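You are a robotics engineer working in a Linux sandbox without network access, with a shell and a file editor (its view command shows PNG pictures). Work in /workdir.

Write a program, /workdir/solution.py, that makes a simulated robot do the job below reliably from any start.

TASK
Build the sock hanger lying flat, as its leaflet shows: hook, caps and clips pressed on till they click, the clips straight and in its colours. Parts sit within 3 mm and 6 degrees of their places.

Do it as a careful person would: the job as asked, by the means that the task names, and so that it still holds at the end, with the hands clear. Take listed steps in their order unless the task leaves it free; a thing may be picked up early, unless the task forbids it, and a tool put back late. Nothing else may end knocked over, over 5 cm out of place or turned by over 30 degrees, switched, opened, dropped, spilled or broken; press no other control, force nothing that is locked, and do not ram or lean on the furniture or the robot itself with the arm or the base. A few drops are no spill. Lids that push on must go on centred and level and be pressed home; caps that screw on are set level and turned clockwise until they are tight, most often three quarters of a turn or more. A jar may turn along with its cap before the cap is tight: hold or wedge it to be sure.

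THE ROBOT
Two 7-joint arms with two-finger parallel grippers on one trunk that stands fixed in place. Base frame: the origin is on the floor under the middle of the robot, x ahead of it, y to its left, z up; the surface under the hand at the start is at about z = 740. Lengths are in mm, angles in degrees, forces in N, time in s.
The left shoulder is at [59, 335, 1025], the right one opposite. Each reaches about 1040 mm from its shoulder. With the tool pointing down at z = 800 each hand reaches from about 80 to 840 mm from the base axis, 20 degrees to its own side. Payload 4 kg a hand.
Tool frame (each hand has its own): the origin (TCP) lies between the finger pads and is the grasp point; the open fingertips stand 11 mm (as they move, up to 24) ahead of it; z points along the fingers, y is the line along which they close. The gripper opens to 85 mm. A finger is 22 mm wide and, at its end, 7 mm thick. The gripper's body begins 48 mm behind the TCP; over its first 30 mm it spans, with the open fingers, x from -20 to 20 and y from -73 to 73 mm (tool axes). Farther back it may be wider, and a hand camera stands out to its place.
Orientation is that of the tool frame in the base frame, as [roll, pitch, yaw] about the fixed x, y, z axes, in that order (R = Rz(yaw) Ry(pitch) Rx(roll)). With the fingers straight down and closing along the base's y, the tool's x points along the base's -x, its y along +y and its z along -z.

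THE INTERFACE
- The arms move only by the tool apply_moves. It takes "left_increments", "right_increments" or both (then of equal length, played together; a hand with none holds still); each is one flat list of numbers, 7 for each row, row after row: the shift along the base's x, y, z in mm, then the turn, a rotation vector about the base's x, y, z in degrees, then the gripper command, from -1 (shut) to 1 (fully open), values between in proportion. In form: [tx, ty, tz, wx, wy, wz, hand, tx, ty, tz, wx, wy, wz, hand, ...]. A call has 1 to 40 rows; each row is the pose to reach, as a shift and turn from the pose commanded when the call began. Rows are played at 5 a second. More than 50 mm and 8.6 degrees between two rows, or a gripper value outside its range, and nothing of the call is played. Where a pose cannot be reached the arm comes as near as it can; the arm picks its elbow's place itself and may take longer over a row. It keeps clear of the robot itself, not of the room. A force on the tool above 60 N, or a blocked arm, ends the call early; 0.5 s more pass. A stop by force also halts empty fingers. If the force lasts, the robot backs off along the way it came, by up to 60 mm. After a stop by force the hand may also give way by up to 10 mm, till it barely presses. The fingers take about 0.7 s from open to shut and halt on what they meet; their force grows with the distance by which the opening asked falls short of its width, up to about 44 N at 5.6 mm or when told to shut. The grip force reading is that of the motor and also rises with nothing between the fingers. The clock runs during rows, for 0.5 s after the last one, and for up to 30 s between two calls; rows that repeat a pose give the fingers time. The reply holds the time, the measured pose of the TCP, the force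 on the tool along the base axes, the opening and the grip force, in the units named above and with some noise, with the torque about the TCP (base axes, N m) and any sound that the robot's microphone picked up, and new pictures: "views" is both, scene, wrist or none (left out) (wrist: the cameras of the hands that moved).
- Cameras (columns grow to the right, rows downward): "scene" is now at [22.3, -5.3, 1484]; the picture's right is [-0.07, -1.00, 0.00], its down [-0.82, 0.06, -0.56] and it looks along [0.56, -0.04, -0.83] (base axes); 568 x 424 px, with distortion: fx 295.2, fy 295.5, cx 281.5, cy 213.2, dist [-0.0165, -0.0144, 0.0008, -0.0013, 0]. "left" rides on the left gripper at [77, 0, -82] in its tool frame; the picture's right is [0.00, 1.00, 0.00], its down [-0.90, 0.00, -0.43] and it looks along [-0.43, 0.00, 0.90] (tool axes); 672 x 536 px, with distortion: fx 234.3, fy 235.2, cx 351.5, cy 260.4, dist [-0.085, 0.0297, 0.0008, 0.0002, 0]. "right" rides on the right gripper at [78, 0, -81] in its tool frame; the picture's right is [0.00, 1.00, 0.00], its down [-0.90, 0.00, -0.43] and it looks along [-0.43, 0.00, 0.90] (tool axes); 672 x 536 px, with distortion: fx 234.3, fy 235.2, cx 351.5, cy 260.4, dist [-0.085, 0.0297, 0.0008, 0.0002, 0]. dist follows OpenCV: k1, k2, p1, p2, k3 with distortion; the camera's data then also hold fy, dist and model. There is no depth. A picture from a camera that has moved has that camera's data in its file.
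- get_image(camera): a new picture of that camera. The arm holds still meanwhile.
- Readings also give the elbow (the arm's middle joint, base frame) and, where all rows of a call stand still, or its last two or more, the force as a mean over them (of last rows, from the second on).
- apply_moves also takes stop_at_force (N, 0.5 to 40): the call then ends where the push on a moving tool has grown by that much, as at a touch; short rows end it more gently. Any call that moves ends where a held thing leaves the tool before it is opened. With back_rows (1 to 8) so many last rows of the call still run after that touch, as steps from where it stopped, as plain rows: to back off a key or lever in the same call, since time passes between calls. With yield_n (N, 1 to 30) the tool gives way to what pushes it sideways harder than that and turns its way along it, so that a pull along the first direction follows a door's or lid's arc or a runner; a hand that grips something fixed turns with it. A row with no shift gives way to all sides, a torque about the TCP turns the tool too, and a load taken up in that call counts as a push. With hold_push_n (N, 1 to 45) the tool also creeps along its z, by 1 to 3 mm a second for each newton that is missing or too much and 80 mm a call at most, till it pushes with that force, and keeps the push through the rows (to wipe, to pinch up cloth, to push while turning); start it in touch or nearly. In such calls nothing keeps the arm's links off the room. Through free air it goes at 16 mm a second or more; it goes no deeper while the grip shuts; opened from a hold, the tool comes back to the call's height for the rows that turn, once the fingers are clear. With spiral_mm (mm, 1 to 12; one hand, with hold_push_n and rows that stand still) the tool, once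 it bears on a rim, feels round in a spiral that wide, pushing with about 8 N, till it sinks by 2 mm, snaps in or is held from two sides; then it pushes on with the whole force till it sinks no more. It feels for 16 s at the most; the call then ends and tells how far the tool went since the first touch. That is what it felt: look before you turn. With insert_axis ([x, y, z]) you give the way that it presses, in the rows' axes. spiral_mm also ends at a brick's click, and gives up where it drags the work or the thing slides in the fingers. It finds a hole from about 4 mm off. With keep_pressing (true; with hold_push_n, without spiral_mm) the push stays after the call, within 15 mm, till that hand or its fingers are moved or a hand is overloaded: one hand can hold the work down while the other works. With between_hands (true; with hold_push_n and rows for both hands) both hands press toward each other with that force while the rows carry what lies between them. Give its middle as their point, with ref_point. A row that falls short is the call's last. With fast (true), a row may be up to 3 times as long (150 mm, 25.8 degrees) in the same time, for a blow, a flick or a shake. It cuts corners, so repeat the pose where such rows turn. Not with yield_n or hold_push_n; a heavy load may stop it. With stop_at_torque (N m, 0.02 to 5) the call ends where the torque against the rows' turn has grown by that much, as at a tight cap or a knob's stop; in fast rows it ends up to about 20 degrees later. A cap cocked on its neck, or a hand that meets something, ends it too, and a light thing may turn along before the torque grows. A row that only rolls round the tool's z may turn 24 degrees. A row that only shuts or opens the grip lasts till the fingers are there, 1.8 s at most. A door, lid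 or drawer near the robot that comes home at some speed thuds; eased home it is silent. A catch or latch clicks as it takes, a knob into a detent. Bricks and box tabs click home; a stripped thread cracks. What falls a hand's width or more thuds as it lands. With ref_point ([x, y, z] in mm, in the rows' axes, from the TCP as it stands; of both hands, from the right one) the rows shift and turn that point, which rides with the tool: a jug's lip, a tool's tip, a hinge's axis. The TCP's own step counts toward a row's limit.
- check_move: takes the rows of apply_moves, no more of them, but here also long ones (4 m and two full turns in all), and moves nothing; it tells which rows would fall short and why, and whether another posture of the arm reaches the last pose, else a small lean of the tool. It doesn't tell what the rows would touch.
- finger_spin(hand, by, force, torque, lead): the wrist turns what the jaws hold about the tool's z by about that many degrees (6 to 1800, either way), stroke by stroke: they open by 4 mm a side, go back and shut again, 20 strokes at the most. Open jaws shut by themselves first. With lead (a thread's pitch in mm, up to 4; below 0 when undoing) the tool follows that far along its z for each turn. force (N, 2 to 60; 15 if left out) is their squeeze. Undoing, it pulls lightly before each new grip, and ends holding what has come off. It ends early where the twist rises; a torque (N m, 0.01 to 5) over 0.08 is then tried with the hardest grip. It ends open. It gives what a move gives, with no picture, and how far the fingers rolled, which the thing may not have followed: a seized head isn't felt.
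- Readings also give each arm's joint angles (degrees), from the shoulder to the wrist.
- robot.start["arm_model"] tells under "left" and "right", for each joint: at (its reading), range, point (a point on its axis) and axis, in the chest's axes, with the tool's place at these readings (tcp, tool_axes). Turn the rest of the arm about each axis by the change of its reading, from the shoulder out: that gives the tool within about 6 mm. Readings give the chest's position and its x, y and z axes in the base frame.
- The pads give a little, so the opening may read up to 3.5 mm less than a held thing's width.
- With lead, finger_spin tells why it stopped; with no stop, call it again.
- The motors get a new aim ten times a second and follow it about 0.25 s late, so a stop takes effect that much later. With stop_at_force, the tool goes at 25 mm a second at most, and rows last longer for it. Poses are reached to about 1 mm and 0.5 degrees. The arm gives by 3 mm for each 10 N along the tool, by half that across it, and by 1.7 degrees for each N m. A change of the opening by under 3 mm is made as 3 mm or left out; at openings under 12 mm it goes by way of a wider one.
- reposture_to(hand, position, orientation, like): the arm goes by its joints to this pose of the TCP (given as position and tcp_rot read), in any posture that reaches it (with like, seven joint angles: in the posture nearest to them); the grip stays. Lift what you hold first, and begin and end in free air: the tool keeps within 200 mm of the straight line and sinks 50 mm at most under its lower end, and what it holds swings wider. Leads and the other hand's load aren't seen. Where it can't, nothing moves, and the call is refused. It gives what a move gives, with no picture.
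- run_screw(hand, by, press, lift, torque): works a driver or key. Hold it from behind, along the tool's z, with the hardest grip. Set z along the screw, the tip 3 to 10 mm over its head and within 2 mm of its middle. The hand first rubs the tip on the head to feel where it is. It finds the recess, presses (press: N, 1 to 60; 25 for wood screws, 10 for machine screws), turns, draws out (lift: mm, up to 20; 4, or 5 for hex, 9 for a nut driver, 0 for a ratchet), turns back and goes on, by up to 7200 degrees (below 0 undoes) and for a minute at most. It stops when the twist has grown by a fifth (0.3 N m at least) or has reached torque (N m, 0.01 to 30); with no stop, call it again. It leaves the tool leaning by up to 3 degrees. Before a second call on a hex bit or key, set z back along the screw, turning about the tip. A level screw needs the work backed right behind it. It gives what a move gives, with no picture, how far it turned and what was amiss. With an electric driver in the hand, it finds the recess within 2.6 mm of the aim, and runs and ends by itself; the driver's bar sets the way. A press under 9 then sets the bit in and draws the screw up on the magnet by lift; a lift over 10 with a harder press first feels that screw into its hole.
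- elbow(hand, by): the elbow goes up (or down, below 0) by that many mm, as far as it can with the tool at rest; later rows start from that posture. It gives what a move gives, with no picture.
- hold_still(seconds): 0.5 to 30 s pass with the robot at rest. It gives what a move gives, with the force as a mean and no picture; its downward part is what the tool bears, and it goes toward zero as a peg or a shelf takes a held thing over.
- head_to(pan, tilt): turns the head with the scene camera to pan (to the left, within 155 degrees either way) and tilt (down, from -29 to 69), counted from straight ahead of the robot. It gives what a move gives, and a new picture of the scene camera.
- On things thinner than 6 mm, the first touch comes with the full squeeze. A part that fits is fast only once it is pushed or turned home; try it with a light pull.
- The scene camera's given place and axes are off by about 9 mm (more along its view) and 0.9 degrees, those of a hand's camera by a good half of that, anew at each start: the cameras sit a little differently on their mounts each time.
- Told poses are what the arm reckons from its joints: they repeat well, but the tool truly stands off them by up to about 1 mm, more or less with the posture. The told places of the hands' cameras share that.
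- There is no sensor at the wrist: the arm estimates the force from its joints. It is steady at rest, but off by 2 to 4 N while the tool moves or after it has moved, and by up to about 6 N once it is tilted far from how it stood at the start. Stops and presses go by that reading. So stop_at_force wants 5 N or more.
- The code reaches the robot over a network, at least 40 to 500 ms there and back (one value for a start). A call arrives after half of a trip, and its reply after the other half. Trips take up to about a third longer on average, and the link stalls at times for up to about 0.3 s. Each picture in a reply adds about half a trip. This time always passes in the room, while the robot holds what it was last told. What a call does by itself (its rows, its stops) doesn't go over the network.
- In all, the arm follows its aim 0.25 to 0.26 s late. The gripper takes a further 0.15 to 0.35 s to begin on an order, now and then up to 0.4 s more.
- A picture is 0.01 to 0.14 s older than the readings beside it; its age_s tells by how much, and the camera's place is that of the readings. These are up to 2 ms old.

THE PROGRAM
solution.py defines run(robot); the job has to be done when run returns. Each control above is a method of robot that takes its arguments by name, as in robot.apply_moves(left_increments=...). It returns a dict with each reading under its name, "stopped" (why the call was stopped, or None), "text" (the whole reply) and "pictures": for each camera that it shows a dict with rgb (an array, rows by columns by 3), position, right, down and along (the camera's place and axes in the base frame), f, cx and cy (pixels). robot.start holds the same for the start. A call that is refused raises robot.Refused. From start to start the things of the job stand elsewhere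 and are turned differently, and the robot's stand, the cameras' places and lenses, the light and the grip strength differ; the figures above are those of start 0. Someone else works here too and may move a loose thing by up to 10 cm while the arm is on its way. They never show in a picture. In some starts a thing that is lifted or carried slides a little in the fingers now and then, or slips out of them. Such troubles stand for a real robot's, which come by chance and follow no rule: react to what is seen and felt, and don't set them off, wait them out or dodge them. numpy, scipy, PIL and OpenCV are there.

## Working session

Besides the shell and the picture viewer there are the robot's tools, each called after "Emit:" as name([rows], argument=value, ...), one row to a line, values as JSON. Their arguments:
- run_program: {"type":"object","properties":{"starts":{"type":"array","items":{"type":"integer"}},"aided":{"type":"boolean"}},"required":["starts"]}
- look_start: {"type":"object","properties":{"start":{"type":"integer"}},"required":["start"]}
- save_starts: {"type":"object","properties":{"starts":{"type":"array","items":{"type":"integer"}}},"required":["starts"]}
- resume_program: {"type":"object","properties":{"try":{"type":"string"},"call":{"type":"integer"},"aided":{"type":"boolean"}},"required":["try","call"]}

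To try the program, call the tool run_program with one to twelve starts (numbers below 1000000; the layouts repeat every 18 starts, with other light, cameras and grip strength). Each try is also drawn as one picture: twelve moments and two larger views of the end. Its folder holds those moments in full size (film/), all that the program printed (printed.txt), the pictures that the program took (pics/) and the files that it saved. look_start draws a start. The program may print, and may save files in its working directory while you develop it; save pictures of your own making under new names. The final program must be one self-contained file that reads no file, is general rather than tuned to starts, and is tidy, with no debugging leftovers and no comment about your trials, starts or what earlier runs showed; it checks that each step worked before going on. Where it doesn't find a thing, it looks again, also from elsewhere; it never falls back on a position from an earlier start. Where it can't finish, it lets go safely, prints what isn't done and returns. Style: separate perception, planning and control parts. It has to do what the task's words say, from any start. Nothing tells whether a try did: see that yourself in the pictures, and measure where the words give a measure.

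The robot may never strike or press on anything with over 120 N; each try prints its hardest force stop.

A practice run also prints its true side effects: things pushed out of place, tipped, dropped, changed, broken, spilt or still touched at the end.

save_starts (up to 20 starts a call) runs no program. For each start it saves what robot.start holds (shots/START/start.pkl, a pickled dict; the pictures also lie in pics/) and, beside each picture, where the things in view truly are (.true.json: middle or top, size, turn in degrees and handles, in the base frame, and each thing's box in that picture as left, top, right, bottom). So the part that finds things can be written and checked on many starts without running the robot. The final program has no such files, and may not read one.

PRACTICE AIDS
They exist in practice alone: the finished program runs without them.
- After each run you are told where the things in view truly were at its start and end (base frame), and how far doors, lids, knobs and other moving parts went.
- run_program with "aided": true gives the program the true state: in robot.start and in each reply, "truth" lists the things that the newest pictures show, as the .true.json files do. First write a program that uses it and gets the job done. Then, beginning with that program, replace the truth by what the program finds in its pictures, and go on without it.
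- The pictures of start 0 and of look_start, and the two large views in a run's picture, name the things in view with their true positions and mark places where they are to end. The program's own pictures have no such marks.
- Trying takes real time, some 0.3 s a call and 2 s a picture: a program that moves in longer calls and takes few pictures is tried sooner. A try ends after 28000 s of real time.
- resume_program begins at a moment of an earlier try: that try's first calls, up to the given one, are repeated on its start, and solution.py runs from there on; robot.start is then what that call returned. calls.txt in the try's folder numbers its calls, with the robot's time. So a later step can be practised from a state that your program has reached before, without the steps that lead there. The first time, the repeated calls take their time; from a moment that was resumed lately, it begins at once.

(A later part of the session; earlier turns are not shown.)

```bash
cd /workdir; sed -n '231,560p' runs/015_start1/log.txt | grep -v 'next_plan$' | sed "s/{'stop_at_force': \([0-9]*\)}/s\1/; s/  */ /g" | cut -c1-190
```

```text
< next_plan Plan(right G(teal bar r0 [508.8 84.3 749.6 h0.7 t0.0] s0.89 tool[513.3 85.7 776.6 y-89.3 p8.0 r-0.0] w27.0 o53.0) -> [574.1 86.6 749.6 h0.1 t0.0]) (0.2s)
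> look_at teal bar r0 [508.8 84.3 749.6 h0.7 t0.0] s0.89 -89.30
 #125 236s r 14 [509.2 67.5 938.0 y-89.2 p12.2 r0.1] F [0.9 0.2 0.7] w85.2 
 #126 picture 127_right
 observe view127 [508.78 84.26 754.59] 110 (1.4s)
 fresh teal bar r0 [509.1 82.9 749.6 h0.7 t0.0] s0.95 moved [ 0.36 -1.32 0. ]
< next_plan Plan(right G(teal bar r0 [509.1 82.9 749.6 h0.7 t0.0] s0.95 tool[513.6 84.4 776.6 y-89.3 p8.0 r-0.0] w27.0 o53.0) -> [574.1 86.6 749.6 h0.1 t0.0]) (0.2s)
> pick G(teal bar r0 [509.1 82.9 749.6 h0.7 t0.0] s0.95 tool[513.6 84.4 776.6 y-89.3 p8.0 r-0.0] w27.0 o53.0)
 #127 240s r 7 [514.0 84.3 801.0 y-89.5 p7.8 r-0.0] F [ 0. 0.7 -0.4] w53.2 
 #128 241s r 2 [514.1 84.3 801.3 y-89.5 p7.8 r0.1] F [-0.1 0.8 -0.6] w53.2 
 #129 243s r 5 [513.2 84.4 800.2 y-88.9 p8.1 r-0.4] F [0.3 0.9 0.1] w53.2 
 #130 244s r 5 [512.9 84.7 800.2 y-89.4 p8.2 r0.1] F [-0.2 -0.4 0.5] w53.2 
 #131 246s r 7 [514.1 84.7 776.6 y-89.4 p8.2 r0.1] F [ 0.7 -1. 0.2] w53.2 s10 
 #132 248s r 1 [514.2 84.7 776.9 y-89.4 p8.1 r0.1] F [ 0.6 -0.9 0.4] w26.8 
 #133 250s r 6 [514.1 84.4 818.6 y-89.4 p8.2 r0.1] F [ 0.9 0.8 -1. ] w26.8 
> lay_down [574.1 86.6 749.6 h0.1 t0.0]
 #134 251s r 3 [578.6 88.3 819.1 y-89.8 p7.7 r-0.0] F [ 0.7 0.8 -1.5] w26.8 
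 #135 picture 136_right
 held teal bar r0 [573.7 87.4 790.0 h0.2 t1.0] s0.98 moved [-0.4 0.66 -1.82] [ 0.62 0.12 -0.05]
 observe view136 [574.07 86.61 754.59] 100 (0.7s)
 #136 253s r 2 [578.6 87.8 799.5 y-89.8 p8.8 r0.2] F [ 0.5 -2.1 -0.7] w26.8 
 #137 255s r 7 [579.0 87.8 779.8 y-90.3 p8.7 r0.2] F [ 1.1 0. -1. ] w26.8 s8 
 > let_go
 #138 256s r 1 [579.0 87.9 779.9 y-90.3 p8.7 r0.2] F [ 1.1 -0. -0.6] w35.6 
 #139 258s r 6 [579.2 87.9 816.8 y-90.3 p8.7 r0.3] F [ 1.1 -0.4 -0.5] w35.6 
> look_at teal bar r0 [574.1 86.5 749.6 h-0.2 t0.0] s0.95 89.77
 #140 263s r 21 [575.1 101.4 927.5 y74.2 p11.6 r-0.1] F [-0.6 0.4 0.1] w84.8 
 #141 264s r 3 [573.7 103.3 938.7 y89.8 p12.0 r0.1] F [-0.2 1.2 1.2] w84.8 
 #142 picture 143_right
 observe view143 [574.15 86.47 754.59] 110 (1.5s)
 fresh teal bar r0 [575.0 85.6 749.6 h-0.4 t0.0] s0.95 moved [ 0.82 -0.83 -0. ]
> fill <the bar> teal bar r0 [575.0 85.6 749.6 h-0.4 t0.0] s0.95
< next_plan Plan(right G(grey link r0 [785.2 -315.5 749.6 h92.2 t0.0] s0.80 tool[779.9 -314.3 780.6 y-88.6 p7.9 r12.0] w12.0 o38.0) -> [564.8 -264.3 749.6 h-29.3 t0.0]) (0.4s)
> look_at grey link r0 [785.2 -315.5 749.6 h92.2 t0.0] s0.80 -88.61
 #143 272s r 22 [754.4 -271.8 844.5 y-74.5 p11.7 r9.1] F [ 0.4 1.2 -0.5] w84.8 
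 #144 273s r 3 [770.7 -305.4 835.1 y-89.8 p11.9 r9.9] F [ 0.9 0.2 -0.6] w84.8 
 #145 picture 146_right
 observe view146 [ 785.17 -315.54 754.59] 110 (1.1s)
 fresh grey link r0 [784.2 -315.1 749.6 h91.6 t0.0] s0.87 moved [-0.99 0.44 0. ]
< next_plan Plan(right G(grey link r0 [784.2 -315.1 749.6 h91.6 t0.0] s0.87 tool[778.9 -313.7 780.6 y-89.3 p7.9 r12.0] w12.0 o38.0) -> [745.1 -286.1 749.6 h0.7 t0.0]) (0.4s)
> pick G(grey link r0 [784.2 -315.1 749.6 h91.6 t0.0] s0.87 tool[778.9 -313.7 780.6 y-89.3 p7.9 r12.0] w12.0 o38.0)
 #146 276s r 5 [779.0 -313.9 805.1 y-89.0 p7.9 r12.2] F [ 0.7 -0.7 -0.2] w38.0 
 #147 277s r 2 [779.0 -313.9 805.0 y-89.5 p7.9 r12.2] F [ 2. -0.1 0.2] w38.0 
 #148 279s r 8 [779.2 -313.3 779.7 y-89.4 p8.2 r11.9] F [-0.1 0.9 0.6] w38.0 s10 
 #149 281s r 1 [779.4 -313.3 780.7 y-89.4 p8.2 r11.9] F [0.6 0.5 1.1] w12.3 
 #150 282s r 6 [779.0 -313.9 823.4 y-89.5 p8.2 r11.8] F [1.9 0.4 0.6] w12.3 
> lay_down [745.1 -286.1 749.6 h0.7 t0.0]
 #151 286s r 14 [743.8 -285.8 823.5 y0.8 p7.9 r-0.0] F [2.3 0.2 0. ] w12.3 
 #152 picture 153_right
 held grey link r0 [744.5 -286.1 791.9 h-0.2 t2.6] s0.76 moved [-0.99 -0.17 -0.02] [-0.33 2.22 -1.14]
 observe view153 [ 745.12 -286.07 754.59] 100 (1.0s)
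 #153 288s r 2 [741.8 -285.6 803.0 y1.8 p10.5 r0.3] F [ 0.7 0.2 -0.8] w12.3 
 #154 290s r 7 [743.8 -285.2 782.3 y1.8 p10.7 r-0.1] F [1.3 0.3 2.5] w12.3 s8 
 > let_go
 #155 291s r 1 [743.3 -285.5 780.7 y1.3 p10.6 r-0.1] F [ 1.1 -0.3 2.4] w21.6 
 #156 293s r 6 [743.2 -285.4 817.1 y1.3 p10.7 r-0.1] F [ 0.1 1.1 -0.5] w21.6 
< next_plan Plan(right G(grey link r0 [746.1 -285.5 749.6 h0.8 t0.0] s0.87 tool[743.8 -285.5 777.8 y0.8 p12.0 r-0.0] w12.0 o28.0) -> <the right link>) (0.1s)
> look_at grey link r0 [746.1 -285.5 749.6 h0.8 t0.0] s0.87 0.79
 #157 294s r 2 [735.8 -285.9 836.9 y1.0 p12.0 r0.1] F [1.2 0.4 0.8] w85.2 
 #158 picture 159_right
 observe view159 [ 746.05 -285.51 754.59] 110 (1.4s)
 fresh grey link r0 [746.2 -285.1 749.6 h1.4 t0.0] s0.79 moved [ 0.19 0.43 -0. ]
< next_plan Plan(right G(grey link r0 [746.2 -285.1 749.6 h1.4 t0.0] s0.79 tool[743.9 -285.1 777.8 y1.4 p12.0 r-0.0] w12.0 o28.0) -> <the right link>) (0.0s)
> pick G(grey link r0 [746.2 -285.1 749.6 h1.4 t0.0] s0.79 tool[743.9 -285.1 777.8 y1.4 p12.0 r-0.0] w12.0 o28.0)
 #159 298s r 5 [743.9 -285.8 802.5 y1.5 p12.1 r0.1] F [ 0.7 0.7 -1.6] w28.3 
 #160 299s r 2 [743.9 -284.2 800.9 y1.5 p12.0 r0.1] F [ 0.1 0.9 -0.1] w28.3 
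 #161 300s r 5 [744.4 -285.5 802.8 y1.1 p11.6 r-0.2] F [-0.1 -0.1 1.3] w28.3 
 #162 302s r 5 [743.0 -285.4 801.0 y1.6 p12.3 r-0.3] F [ 0.5 -0.3 -0.6] w28.3 
 #163 304s r 7 [743.9 -284.6 777.9 y1.5 p12.0 r0.1] F [0. 1.6 0. ] w28.3 s10 
 #164 305s r 1 [743.9 -284.6 778.0 y1.5 p12.0 r0.1] F [0.1 1.8 0. ] w12.0 
 #165 307s r 6 [744.3 -284.4 820.0 y1.5 p12.1 r0.1] F [1.7 0.9 0.5] w12.0 
> mount <the right link>
 > bring_onto_pin <the right link>
 #166 310s r 10 [580.7 -101.1 810.1 y0.0 p12.0 r0.1] F [-0.2 -0.9 1.2] w12.0 
 #167 picture 168_right
 held grey link r0 [583.3 -101.3 780.4 h0.3 t2.8] s0.78 moved [ 0.25 -0.19 -1.3 ] [-0.15 -2.79 0.39]
 track frame 0.96 [670.5 87.2 749.6 h0.2 t0.0] moved [0.4 0.4 0.0 h0.0 t0.0]
 track bar 0.62 [572.2 86.3 749.6 h-0.4 t0.0] moved [-2.8 0.7 0.0 h0.0 t0.0]
 > thread_link <the right link> 3
 #168 311s r 4 [615.4 -64.7 815.0 y-0.0 p14.2 r0.5] F [2.4 0.7 0.2] w12.0 
 > thread [615.3 -65.4 809.4 y-0.1 p14.2 r0.3] [615.3 -65.4 800.9 y-0.1 p14.2 r0.3] 3
 #169 312s r 2 [614.2 -65.5 809.7 y-0.0 p14.1 r0.5] F [ 1. -1.2 1. ] w12.0 
 #170 314s r 5 [615.8 -65.3 809.4 y0.0 p14.4 r0.1] F [1.9 0.9 0.9] w12.0 
 #171 316s r 5 [615.4 -66.2 809.0 y-0.1 p13.8 r0.3] F [ 0.8 0.9 -0.7] w12.0 
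 #172 318s r 7 [615.5 -64.8 802.4 y0.0 p14.4 r0.2] F [0.9 1.5 1.4] w12.0 s8 
 < thread True (0.0s)
 > thread [619.1 -64.8 800.9 y-0.1 p14.2 r0.3] [621.9 -64.8 789.9 y-0.1 p9.2 r0.3] 6
 #173 318s r 2 [618.7 -64.7 799.9 y-0.5 p14.4 r0.2] F [ 1.9 -0.1 -0.5] w12.0 
 #174 320s r 5 [618.8 -64.9 800.7 y0.0 p14.4 r0.2] F [-0.3 -0.3 0.2] w12.0 
 #175 322s r 5 [619.8 -65.0 801.5 y-0.0 p14.1 r0.6] F [0.8 1.1 0.2] w12.0 
 #176 324s r 9 [622.2 -64.7 790.8 y0.0 p9.1 r0.2] F [0.1 1.6 1.5] w12.0 s8 
 < thread True (0.0s)
 #177 325s r 2 [622.4 -64.6 790.6 y0.0 p9.3 r0.1] F [-1.3 1.2 4. ] w12.0 s8 
 < thread_link True (0.1s)
 > let_go
 #178 327s r 1 [622.6 -64.3 790.4 y0.0 p9.3 r0.1] F [ 0.3 -0.1 -0.3] w20.8 
 #179 328s r 5 [621.6 -64.7 814.0 y0.0 p9.3 r0.1] F [ 1.7 0.7 -0.6] w20.8 
 > check_seat <the right link> grey link r0 [623.6 -64.8 759.6 h0.3 t0.2] s0.79
 #180 330s r 1 [621.6 -64.6 814.3 y-0.0 p9.1 r-0.1] F [ 1.4 0.6 -0.8] w85.2 
 #181 picture 182_right
 > seat_error view182 <the right link>
 track frame 0.97 [670.3 85.9 749.6 h0.3 t0.0] moved [-0.2 -1.3 0.0 h0.1 t0.0]
 < seat_error ([0.2 1.4 0.0 h-0.2 t0.0], 0.69) (0.1s)
 > fill <the right link> grey link r0 [623.6 -64.8 759.6 h0.3 t0.2] s0.79
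< next_plan Plan(left G(grey link r0 [766.0 479.8 749.6 h8.6 t0.0] s0.77 tool[764.5 479.6 777.1 y8.6 p8.0 r-0.0] w12.0 o38.0) -> [735.7 469.9 749.6 h0.7 t0.0]) (0.4s)
#182 334s r 13 [249.8 -387.4 999.6 y-0.1 p-0.1 r0.2] F [ 0.4 0.1 -0.4] w85.2 
> look_at grey link r0 [766.0 479.8 749.6 h8.6 t0.0] s0.77 8.59
 #183 335s l 2 [250.2 399.4 999.6 y0.0 p-0.2 r-0.0] F [-1.1 0.2 -0.7] w85.2 
 #184 338s l reposture_to [250.1 399.3 999.2 y0.0 p-0.2 r-0.0] F [-1.2 0.6 -0.7] w85.2 
 #185 341s l 13 [755.7 478.7 836.8 y8.5 p12.0 r-0.0] F [-1.7 0.1 -1.2] w85.2 
 #186 picture 187_left
 observe view187 [765.97 479.78 754.59] 110 (1.0s)
 fresh grey link r0 [764.3 479.4 749.6 h8.6 t0.0] s0.82 moved [-1.67 -0.38 0. ]
< next_plan Plan(left G(grey link r0 [764.3 479.4 749.6 h8.6 t0.0] s0.82 tool[762.8 479.2 777.1 y8.6 p8.0 r-0.0] w12.0 o38.0) -> [735.7 469.9 749.6 h0.7 t0.0]) (0.4s)
> pick G(grey link r0 [764.3 479.4 749.6 h8.6 t0.0] s0.82 tool[762.8 479.2 777.1 y8.6 p8.0 r-0.0] w12.0 o38.0)
 #187 344s l 5 [763.1 479.0 802.0 y8.5 p8.2 r-0.2] F [-0.2 0. 0.7] w38.0 
 #188 345s l 2 [762.8 478.9 800.7 y8.5 p7.9 r0.3] F [-0.4 0.3 0.6] w38.0 
 #189 347s l 7 [762.2 479.3 776.8 y9.1 p8.1 r-0.2] F [-0.4 0.4 0.7] w38.0 s10 
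 #190 349s l 1 [762.2 479.3 777.1 y9.1 p8.1 r-0.2] F [-0.4 0.4 0.8] w12.0 
 #191 350s l 6 [762.9 479.4 818.7 y9.1 p8.0 r-0.2] F [-1.6 -0.6 0.5] w12.0 
> lay_down [735.7 469.9 749.6 h0.7 t0.0]
 #192 351s l 2 [732.8 469.8 820.0 y1.1 p8.2 r-0.1] F [-0.2 -0.1 0. ] w12.0 
 #193 picture 194_left
 held grey link r0 [735.6 470.0 789.8 h1.4 t1.4] s0.69 moved [ 0.62 0.14 -2.74] [-0.2 -1.25 0.79]
 observe view194 [735.73 469.87 754.59] 100 (0.8s)
 #194 353s l 2 [734.0 469.5 801.0 y0.3 p6.8 r-0.2] F [-1.1 0.6 -0.1] w12.0 
 #195 355s l 7 [734.1 469.3 780.6 y0.2 p6.5 r0.3] F [-0.8 -0.1 -0.2] w12.0 s8 
 > let_go
 #196 356s l 1 [734.1 469.3 780.6 y0.2 p6.5 r0.3] F [-0.8 -0.1 -0.4] w20.8 
 #197 358s l 6 [733.7 469.8 816.3 y0.2 p6.5 r0.3] F [-1. 0.7 0.7] w20.8 
< next_plan Plan(left G(grey link r0 [736.0 469.7 749.6 h0.5 t0.0] s0.82 tool[733.7 469.6 777.8 y0.5 p12.0 r-0.0] w12.0 o28.0) -> <the left link>) (0.0s)
> look_at grey link r0 [736.0 469.7 749.6 h0.5 t0.0] s0.82 0.54
 #198 360s l 2 [725.8 468.9 836.9 y0.9 p12.1 r0.0] F [-0.1 -0.9 0.4] w85.2 
 #199 picture 200_left
 observe view200 [736. 469.67 754.59] 110 (1.0s)
 fresh grey link r0 [735.5 469.8 749.6 h0.2 t0.0] s0.81 moved [-0.54 0.1 -0. ]
< next_plan Plan(left G(grey link r0 [735.5 469.8 749.6 h0.2 t0.0] s0.81 tool[733.2 469.8 777.8 y0.2 p12.0 r-0.0] w12.0 o28.0) -> <the left link>) (0.0s)
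> pick G(grey link r0 [735.5 469.8 749.6 h0.2 t0.0] s0.81 tool[733.2 469.8 777.8 y0.2 p12.0 r-0.0] w12.0 o28.0)
 #200 362s l 5 [733.1 470.2 802.0 y-0.1 p11.9 r-0.0] F [-1.8 -1. 0.8] w27.9 
 #201 364s l 2 [733.0 470.2 802.0 y0.4 p11.9 r0.0] F [-1.7 -1.1 0.6] w27.9 
 #202 365s l 5 [733.5 469.2 801.8 y0.4 p11.9 r0.0] F [-1.8 -0.6 0.7] w27.9 
 #203 367s l 5 [733.4 470.2 801.6 y-0.0 p12.5 r0.0] F [-0.6 1. 0.9] w27.9 
 #204 369s l 7 [733.7 469.7 777.5 y0.4 p11.8 r-0.1] F [-0.2 1.5 1. ] w27.9 s10 
 #205 370s l 1 [733.1 469.5 778.1 y0.4 p11.8 r-0.1] F [-1. 1.5 1. ] w12.0 
 #206 372s l 6 [732.8 469.6 820.0 y0.4 p11.8 r-0.1] F [-0.4 0. -0.8] w12.0 
> mount <the left link>
 > bring_onto_pin <the left link>
 #207 374s l 10 [578.7 272.5 809.3 y0.4 p11.8 r-0.1] F [-1.3 0.7 -1. ] w12.0 
 #208 picture 209_left
 held grey link r0 [581.4 272.9 779.2 h0.2 t3.1] s0.77 moved [ 0.34 0.42 -1.63] [-0.24 -3.11 -0.04]
 track frame 0.99 [670.3 85.8 749.6 h0.2 t0.0] moved [-0.0 -0.2 0.0 h-0.1 t0.0]
 track bar 0.56 [573.6 84.2 749.6 h-0.1 t0.0] moved [1.5 -2.1 0.0 h0.2 t0.0]
 > thread_link <the left link> 3
 #209 376s l 4 [618.9 235.7 816.7 y0.4 p13.9 r0.3] F [-1.4 0.1 -1.1] w12.0 
 > thread [618.2 235.8 809.8 y0.4 p13.7 r0.1] [618.2 235.8 801.3 y0.4 p13.7 r0.1] 3
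 #210 377s l 2 [618.2 236.1 809.2 y0.5 p13.5 r0.0] F [-0.3 0.2 -0.2] w12.0 
 #211 379s l 5 [618.3 236.0 809.9 y0.5 p13.5 r0.0] F [-0.8 -0.1 0.6] w12.0 
 #212 381s l 7 [618.4 235.1 801.9 y0.1 p13.8 r0.2] F [-0.9 -0.2 0.5] w12.0 s8 
 < thread True (0.0s)
 > thread [617.9 237.0 801.3 y0.4 p13.7 r0.1] [620.7 237.0 790.3 y0.4 p8.7 r0.2] 6
 #213 382s l 2 [617.2 237.0 801.4 y0.1 p13.8 r0.2] F [ 0.1 -0.3 1.2] w12.0 
 #214 383s l 5 [618.4 236.9 800.5 y0.6 p13.7 r0.2] F [-1.1 -0.3 -0.4] w12.0 
 #215 385s l 5 [618.0 237.5 802.0 y0.1 p13.7 r0.2] F [-1.3 -0.4 0.5] w12.0 
 #216 387s l 9 [621.2 236.7 790.7 y0.5 p9.2 r-0.2] F [-0.6 -0.1 1.7] w12.0 s8 
 < thread True (0.0s)
 #217 388s l 2 [620.9 236.9 790.5 y0.4 p9.3 r-0.2] F [-1.1 -0.4 3.7] w12.0 s8 
 < thread_link True (0.1s)
 > let_go
 #218 389s l 1 [620.2 237.0 788.6 y0.4 p8.6 r-0.1] F [-0.8 -0.3 1.3] w20.8 
 #219 391s l 5 [620.3 237.4 816.9 y0.4 p8.7 r-0.1] F [-1.1 0.2 0.1] w20.8 
 > check_seat <the left link> grey link r0 [622.3 237.3 759.6 h0.2 t0.7] s0.81
 #220 392s l 1 [620.5 236.5 816.6 y0.4 p8.6 r-0.1] F [-1.2 0.3 0.1] w85.2 
 #221 picture 222_left
 > seat_error view222 <the left link>
 track frame 0.97 [670.1 87.2 749.6 h0.0 t0.0] moved [-0.2 1.5 0.0 h-0.2 t0.0]
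 < seat_error ([-0.4 -1.9 0.0 h0.4 t0.0], 0.68) (0.1s)
 > fill <the left link> grey link r0 [622.3 237.3 759.6 h0.2 t0.7] s0.81
< next_plan Plan(left G(black cap r0 [774.4 279.7 749.6 h0.0 t0.0] s0.99 tool[772.1 279.7 777.3 y-0.0 p12.0 r-0.0] w16.0 o32.0) -> <the frame's left cap>) (0.1s)
> look_at black cap r0 [774.4 279.7 749.6 h0.0 t0.0] s0.99 -0.00
 #222 394s l 5 [763.8 280.2 838.1 y0.3 p11.8 r-0.0] F [-1.1 0.4 0.7] w85.2 
 #223 picture 224_left
 observe view224 [774.39 279.68 755.59] 110 (0.4s)
 fresh black cap r0 [773.6 279.8 749.6 h0.0 t0.0] s0.98 moved [-0.83 0.08 0. ]
< next_plan Plan(left G(black cap r0 [773.6 279.8 749.6 h0.0 t0.0] s0.98 tool[771.3 279.8 777.3 y-0.0 p12.0 r-0.0] w16.0 o32.0) -> <the frame's left cap>) (0.0s)
> pick G(black cap r0 [773.6 279.8 749.6 h0.0 t0.0] s0.98 tool[771.3 279.8 777.3 y-0.0 p12.0 r-0.0] w16.0 o32.0)
 #224 397s l 5 [771.6 279.5 801.4 y-0.2 p12.1 r-0.0] F [-1.3 0.7 0.1] w32.0 
 #225 398s l 2 [771.1 280.7 801.2 y-0.2 p12.2 r-0.0] F [-1.4 0.8 -0.3] w32.0 
 #226 399s l 5 [771.3 279.0 801.8 y0.3 p12.1 r-0.0] F [-1.9 0.2 1.1] w32.0 
 #227 401s l 5 [771.6 280.0 801.1 y-0.3 p11.9 r0.4] F [-1.5 0.9 0.9] w32.0 
 #228 403s l 7 [770.2 279.8 777.3 y0.3 p12.2 r-0.0] F [-1.9 1.2 0.4] w32.0 s10 
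 #229 404s l 1 [771.1 279.5 777.0 y0.3 p12.0 r-0.2] F [-1.5 0.9 0. ] w16.0 
 #230 406s l 6 [771.3 279.8 819.1 y0.3 p11.9 r-0.2] F [-1.9 0.5 -1. ] w16.0 
> mount <the frame's left cap>
 > bring_onto_pin <the frame's left cap>
 #231 408s l 7 [666.9 264.0 814.6 y0.3 p11.9 r-0.2] F [-1.3 0.2 0.9] w16.0 
 #232 picture 233_left
 held black cap r0 [669.4 264.0 787.2 h0.0 t0.1] s0.99 moved [0.12 0.04 0.03] [-0. 0. -0.]
 track frame 0.96 [670.0 86.4 749.6 h0.1 t0.0] moved [-0.1 -0.8 0.0 h0.0 t0.0]
 #233 409s l 3 [667.7 238.5 813.8 y0.3 p11.9 r-0.2] F [-1.5 -0.2 0.5] w16.0 
 > thread [667.3 238.4 803.0 y0.3 p12.0 r-0.2] [667.3 238.4 792.0 y0.3 p12.0 r-0.2] 3
 #234 410s l 2 [666.6 238.6 802.9 y0.4 p12.4 r-0.3] F [-1. -0.3 0.1] w16.0 
 #235 412s l 5 [668.4 238.3 802.8 y0.3 p11.8 r-0.2] F [-1.1 -0.5 0.3] w16.0 
 #236 413s l 5 [667.1 238.4 803.1 y0.3 p11.8 r-0.2] F [-1.4 -0.7 -0.3] w16.0 
 #237 416s l 9 [667.2 238.1 793.1 y0.3 p12.2 r0.1] F [-1. -1. 2.2] w16.0 s8 
 < thread True (0.0s)
 #238 417s l 4 [667.4 237.9 792.9 y0.3 p12.3 r0.1] F [-2.9 -0.8 7.1] w16.0 s8 
 > press [668.64 238.09 778.74] (20, 32, 42, 50, 52) 4
 #239 419s l 4 [664.9 238.2 791.9 y0.3 p12.4 r-0.3] F [ 5.9 -2.5 22.3] w16.0 HEARD snap
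 #240 420s l 4 [667.4 238.3 792.2 y0.3 p12.2 r-0.3] F [-3.6 -1.1 7.3] w16.0 
 > let_go
 #241 422s l 1 [667.2 238.4 792.1 y0.3 p12.0 r-0.3] F [-1.8 -0.8 0.6] w24.8 
 #242 423s l 5 [666.7 238.3 814.0 y0.3 p12.4 r-0.0] F [-1. 0.4 -1.2] w24.8 
 > fill <the frame's left cap> black cap r0 [669.9 238.3 764.6 h0.1 t0.4] s0.98
 > check_seat <the frame's left cap> black cap r0 [669.9 238.3 764.6 h0.1 t0.4] s0.98
 #243 425s l 1 [666.5 238.3 813.2 y0.3 p12.3 r-0.0] F [-1. 0.7 -1. ] w85.2 
 #244 picture 245_left
 > seat_error view245 <the frame's left cap>
 track frame 0.98 [669.6 87.9 749.6 h-0.0 t0.0] moved [-0.3 1.5 0.0 h-0.1 t0.0]
 < seat_error ([0.4 -1.4 0.0 h-0.0 t0.0], 0.77) (0.1s)
< next_plan Plan(left G(black cap r0 [872.9 442.9 740.6 h0.0 t0.0] s0.99 tool[869.0 442.9 768.9 y-0.0 p20.0 r-0.0] w16.0 o32.0) -> <the frame's right cap>) (0.2s)
> look_at black cap r0 [872.9 442.9 740.6 h0.0 t0.0] s0.99 -0.00
 #245 428s l 8 [849.3 441.5 825.9 y-0.1 p22.0 r1.1] F [-2.4 -0.8 -0.1] w85.2 
 #246 picture 247_left
 observe view247 [872.93 442.91 746.59] 110 (0.3s)
 fresh black cap r0 [872.5 442.6 740.6 h0.0 t0.0] s0.99 moved [-0.43 -0.31 0. ]
< next_plan Plan(left G(black cap r0 [872.5 442.6 740.6 h0.0 t0.0] s0.99 tool[868.5 442.6 768.9 y-0.0 p20.0 r-0.0] w16.0 o32.0) -> <the frame's right cap>) (0.1s)
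> pick G(black cap r0 [872.5 442.6 740.6 h0.0 t0.0] s0.99 tool[868.5 442.6 768.9 y-0.0 p20.0 r-0.0] w16.0 o32.0)
 #247 430s l 5 [868.1 441.8 792.5 y0.1 p19.8 r0.2] F [-1.6 0.1 -0.6] w32.4 
 #248 431s l 2 [868.4 443.3 793.5 y-0.3 p20.2 r-0.2] F [-1.4 -0.2 -0.1] w32.4 
 #249 433s l 5 [868.7 442.9 793.2 y0.1 p19.9 r0.2] F [-0.6 -0.3 0.7] w32.4 
 #250 434s l 5 [868.0 441.7 792.8 y0.2 p20.2 r-0.2] F [-0.7 0.1 0.4] w32.4 
 #251 436s l 7 [868.5 442.4 768.5 y0.1 p19.8 r0.2] F [-1.5 -0.2 0.8] w32.4 s10 
 #252 438s l 1 [868.8 442.6 769.0 y0.1 p19.8 r0.2] F [-1.6 0.2 0.5] w15.6 
 #253 440s l 7 [868.7 442.6 819.4 y0.1 p19.8 r0.2] F [-1.9 -0.9 -0.4] w15.6 
> mount <the frame's right cap>
 > bring_onto_pin <the frame's right cap>
 #254 444s l 17 [666.5 -88.9 816.0 y0.1 p19.8 r0.2] F [-2.3 0.5 -0.3] w15.6 
 #255 picture 256_left
 held black cap r0 [670.1 -88.9 787.1 h0.0 t0.0] s0.99 moved [-0.11 0.03 -0.44] [0. 0. 0.]
 track frame 0.97 [670.0 89.2 749.6 h-0.1 t0.0] moved [0.4 1.3 0.0 h-0.0 t0.0]
 #256 445s l 3 [666.0 -62.6 814.2 y0.1 p19.8 r0.2] F [-2.1 0.3 0.2] w15.6 
 > thread [666.2 -62.8 804.4 y0.1 p19.8 r0.2] [666.2 -62.8 793.4 y0.1 p19.8 r0.2] 3
 #257 446s l 2 [666.2 -62.8 804.9 y-0.4 p19.9 r0.1] F [-1.4 0.2 0.1] w15.6 
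 #258 448s l 9 [666.3 -62.7 793.8 y0.0 p19.9 r0.2] F [-1.5 -0.2 1.4] w15.6 s8 
 < thread True (0.0s)
 #259 450s l 3 [666.7 -62.8 793.7 y0.1 p20.0 r0.1] F [-2.4 0.5 4.7] w15.6 s8 
 > press [668.32 -62.74 779.14] (20, 32, 42, 50, 52) 4
 #260 451s l 5 [663.1 -61.6 792.2 y0.2 p19.6 r0.2] F [ 5.8 -3.5 29. ] w15.6 HEARD snap
 #261 453s l 5 [666.0 -63.4 792.3 y0.1 p19.6 r0.1] F [-2.9 0.7 5.1] w15.6 
 > let_go
 #262 454s l 1 [665.7 -63.4 792.2 y0.1 p19.6 r0.1] F [-1.2 -0. 0.6] w24.4 
 #263 456s l 5 [666.5 -62.5 815.0 y0.1 p19.6 r0.1] F [-0.6 -0.4 -0.6] w24.4 
 > fill <the frame's right cap> black cap r0 [669.9 -62.7 764.6 h-0.1 t0.1] s0.99
 > check_seat <the frame's right cap> black cap r0 [669.9 -62.7 764.6 h-0.1 t0.1] s0.99
 #264 457s l 1 [666.5 -62.5 814.9 y0.1 p19.6 r0.1] F [-0.6 -0.4 -0.5] w85.2 
 #265 picture 266_left
 > seat_error view266 <the frame's right cap>
 track frame 0.98 [670.0 87.3 749.6 h-0.3 t0.0] moved [0.0 -1.9 0.0 h-0.3 t0.0]
 < seat_error ([1.3 1.6 0.0 h-0.0 t0.0], 0.82) (0.1s)
< next_plan Plan(right G(black cap r0 [840.2 -225.5 740.6 h0.0 t0.0] s0.98 tool[836.3 -225.5 768.9 y-0.0 p20.0 r-0.0] w16.0 o32.0) -> <the bar's right cap>) (0.1s)
#266 461s l 16 [248.8 399.2 1000.0 y-0.1 p0.2 r0.1] F [-1.5 -0.1 0. ] w85.2 
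> look_at black cap r0 [840.2 -225.5 740.6 h0.0 t0.0] s0.98 -0.00
 #267 465s r 15 [829.8 -226.4 828.8 y0.1 p11.7 r-0.1] F [ 0.7 0.7 -0.1] w85.2 
 #268 picture 269_right
 observe view269 [ 840.24 -225.5 746.59] 110 (0.3s)
 fresh black cap r0 [839.5 -226.0 740.6 h0.0 t0.0] s0.95 moved [-0.75 -0.54 0. ]
< next_plan Plan(right G(black cap r0 [839.5 -226.0 740.6 h0.0 t0.0] s0.95 tool[835.5 -226.0 768.9 y-0.0 p20.0 r-0.0] w16.0 o32.0) -> <the bar's right cap>) (0.0s)
> pick G(black cap r0 [839.5 -226.0 740.6 h0.0 t0.0] s0.95 tool[835.5 -226.0 768.9 y-0.0 p20.0 r-0.0] w16.0 o32.0)
 #269 467s r 6 [836.2 -225.8 793.1 y-0.1 p20.3 r0.2] F [ 1.1 0.2 -0.4] w31.6 
 #270 468s r 2 [835.0 -225.7 793.2 y-0.0 p20.0 r-0.1] F [0.6 0.2 0. ] w31.6 
 #271 470s r 5 [835.4 -226.1 793.3 y-0.0 p19.9 r-0.1] F [ 0.6 -0.6 1. ] w31.6 
 #272 472s r 8 [835.8 -226.0 769.0 y-0.0 p20.0 r-0.1] F [ 0.2 -1. -1.9] w31.6 s10 
 #273 474s r 1 [835.8 -225.9 769.0 y-0.0 p20.0 r-0.1] F [ 0.2 -0.9 -2. ] w16.0 
 #274 476s r 7 [835.1 -226.1 820.1 y-0.0 p20.0 r-0.1] F [ 1.3 1.1 -0.9] w16.0 
> mount <the bar's right cap>
 > bring_onto_pin <the bar's right cap>
 #275 479s r 11 [569.8 -92.7 814.8 y-0.0 p20.0 r-0.1] F [ 1.1 1.9 -1. ] w16.0 
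 #276 picture 277_right
 held black cap r0 [573.4 -92.4 785.9 h0.0 t0.0] s0.99 moved [-0.09 0.27 -0.45] [0. 0. 0.]
 track bar 0.92 [570.8 89.8 749.6 h-0.3 t0.0] moved [-2.8 5.6 0.0 h-0.2 t0.0]
 #277 480s r 3 [567.0 -62.7 815.3 y-0.6 p20.0 r-0.0] F [ 0.9 -1.7 0.2] w16.0 
 > thread [566.4 -62.5 804.4 y-0.3 p20.0 r-0.1] [566.4 -62.5 793.4 y-0.3 p20.0 r-0.1] 3
 #278 481s r 2 [565.9 -62.4 803.9 y-0.6 p20.0 r0.1] F [2.1 0.6 0.8] w16.0 
 #279 483s r 5 [566.8 -62.0 804.9 y0.0 p20.2 r-0.4] F [0.4 0.2 0.2] w16.0 
 #280 484s r 5 [566.2 -62.8 803.8 y-0.6 p19.9 r0.1] F [-1. 2.1 -0.8] w16.0 
 #281 487s r 8 [566.6 -62.1 794.5 y-0.1 p20.0 r0.1] F [1.4 0.5 1.7] w16.0 s8 
 < thread True (0.0s)
 #282 489s r 4 [566.8 -62.1 794.3 y-0.2 p20.3 r0.2] F [0.5 0. 7.7] w16.0 s8 
 > press [568.5 -61.92 779.44] (20, 32, 42, 50, 52) 4
 #283 490s r 4 [563.7 -63.4 792.7 y0.0 p20.1 r-0.5] F [ 6.9 4. 22.3] w16.0 HEARD snap
 #284 492s r 4 [566.0 -62.7 792.9 y-0.1 p19.9 r-0.2] F [-1.9 -1.8 10. ] w16.0 
 > let_go
 #285 494s r 1 [565.5 -62.9 793.0 y-0.2 p19.8 r-0.3] F [1.9 0.4 1.9] w24.8 
 #286 495s r 5 [566.8 -63.0 813.8 y-0.2 p19.8 r-0.3] F [ 1.6 -0.1 -1.2] w24.8 
 > fill <the bar's right cap> black cap r0 [570.2 -61.7 764.6 h-0.0 t0.2] s0.95
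 > check_seat <the bar's right cap> black cap r0 [570.2 -61.7 764.6 h-0.0 t0.2] s0.95
 #287 497s r 1 [566.5 -62.9 812.7 y-0.1 p19.9 r-0.2] F [ 1.6 -0.2 -0.7] w85.2 
 #288 picture 289_right
 > seat_error view289 <the bar's right cap>
 track bar 0.93 [569.8 91.3 749.6 h-0.9 t0.0] moved [-1.1 1.6 0.0 h-0.6 t0.0]
 < seat_error ([1.7 -2.5 0.0 h0.0 t0.0], 0.76) (0.1s)
< next_plan Plan(right G(black cap r0 [738.4 -336.7 749.6 h0.0 t0.0] s0.98 tool[733.5 -339.5 777.9 y30.0 p28.0 r-0.0] w16.0 o32.0) -> <the bar's left cap>) (0.1s)
> look_at black cap r0 [738.4 -336.7 749.6 h0.0 t0.0] s0.98 30.00
 #289 500s r 9 [729.8 -340.9 839.3 y29.9 p12.1 r0.1] F [ 2.6 -0.1 -1.1] w85.2 
 #290 picture 291_right
 observe view291 [ 738.43 -336.67 755.59] 110 (0.6s)
 fresh black cap r0 [738.4 -336.4 749.6 h0.0 t0.0] s0.98 moved [0.01 0.24 0. ]
< next_plan Plan(right G(black cap r0 [738.4 -336.4 749.6 h0.0 t0.0] s0.98 tool[733.5 -339.3 777.9 y30.0 p28.0 r-0.0] w16.0 o32.0) -> <the bar's left cap>) (0.1s)
> pick G(black cap r0 [738.4 -336.4 749.6 h0.0 t0.0] s0.98 tool[733.5 -339.3 777.9 y30.0 p28.0 r-0.0] w16.0 o32.0)
 #291 503s r 2 [729.1 -340.4 879.5 y29.9 p12.0 r0.2] F [2.2 0.6 1. ] w32.0 
 #292 504s r reposture_to [729.5 -339.9 879.4 y29.9 p12.0 r0.2] F [1.1 0.7 0.7] w32.0 
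 #293 506s r 7 [733.2 -339.4 801.5 y30.0 p27.9 r0.2] F [ 0.3 1.2 -0.1] w32.0 
 #294 508s r 2 [733.6 -340.2 802.3 y30.2 p28.0 r-0.3] F [ 1.6 1.9 -1.3] w32.0 
```

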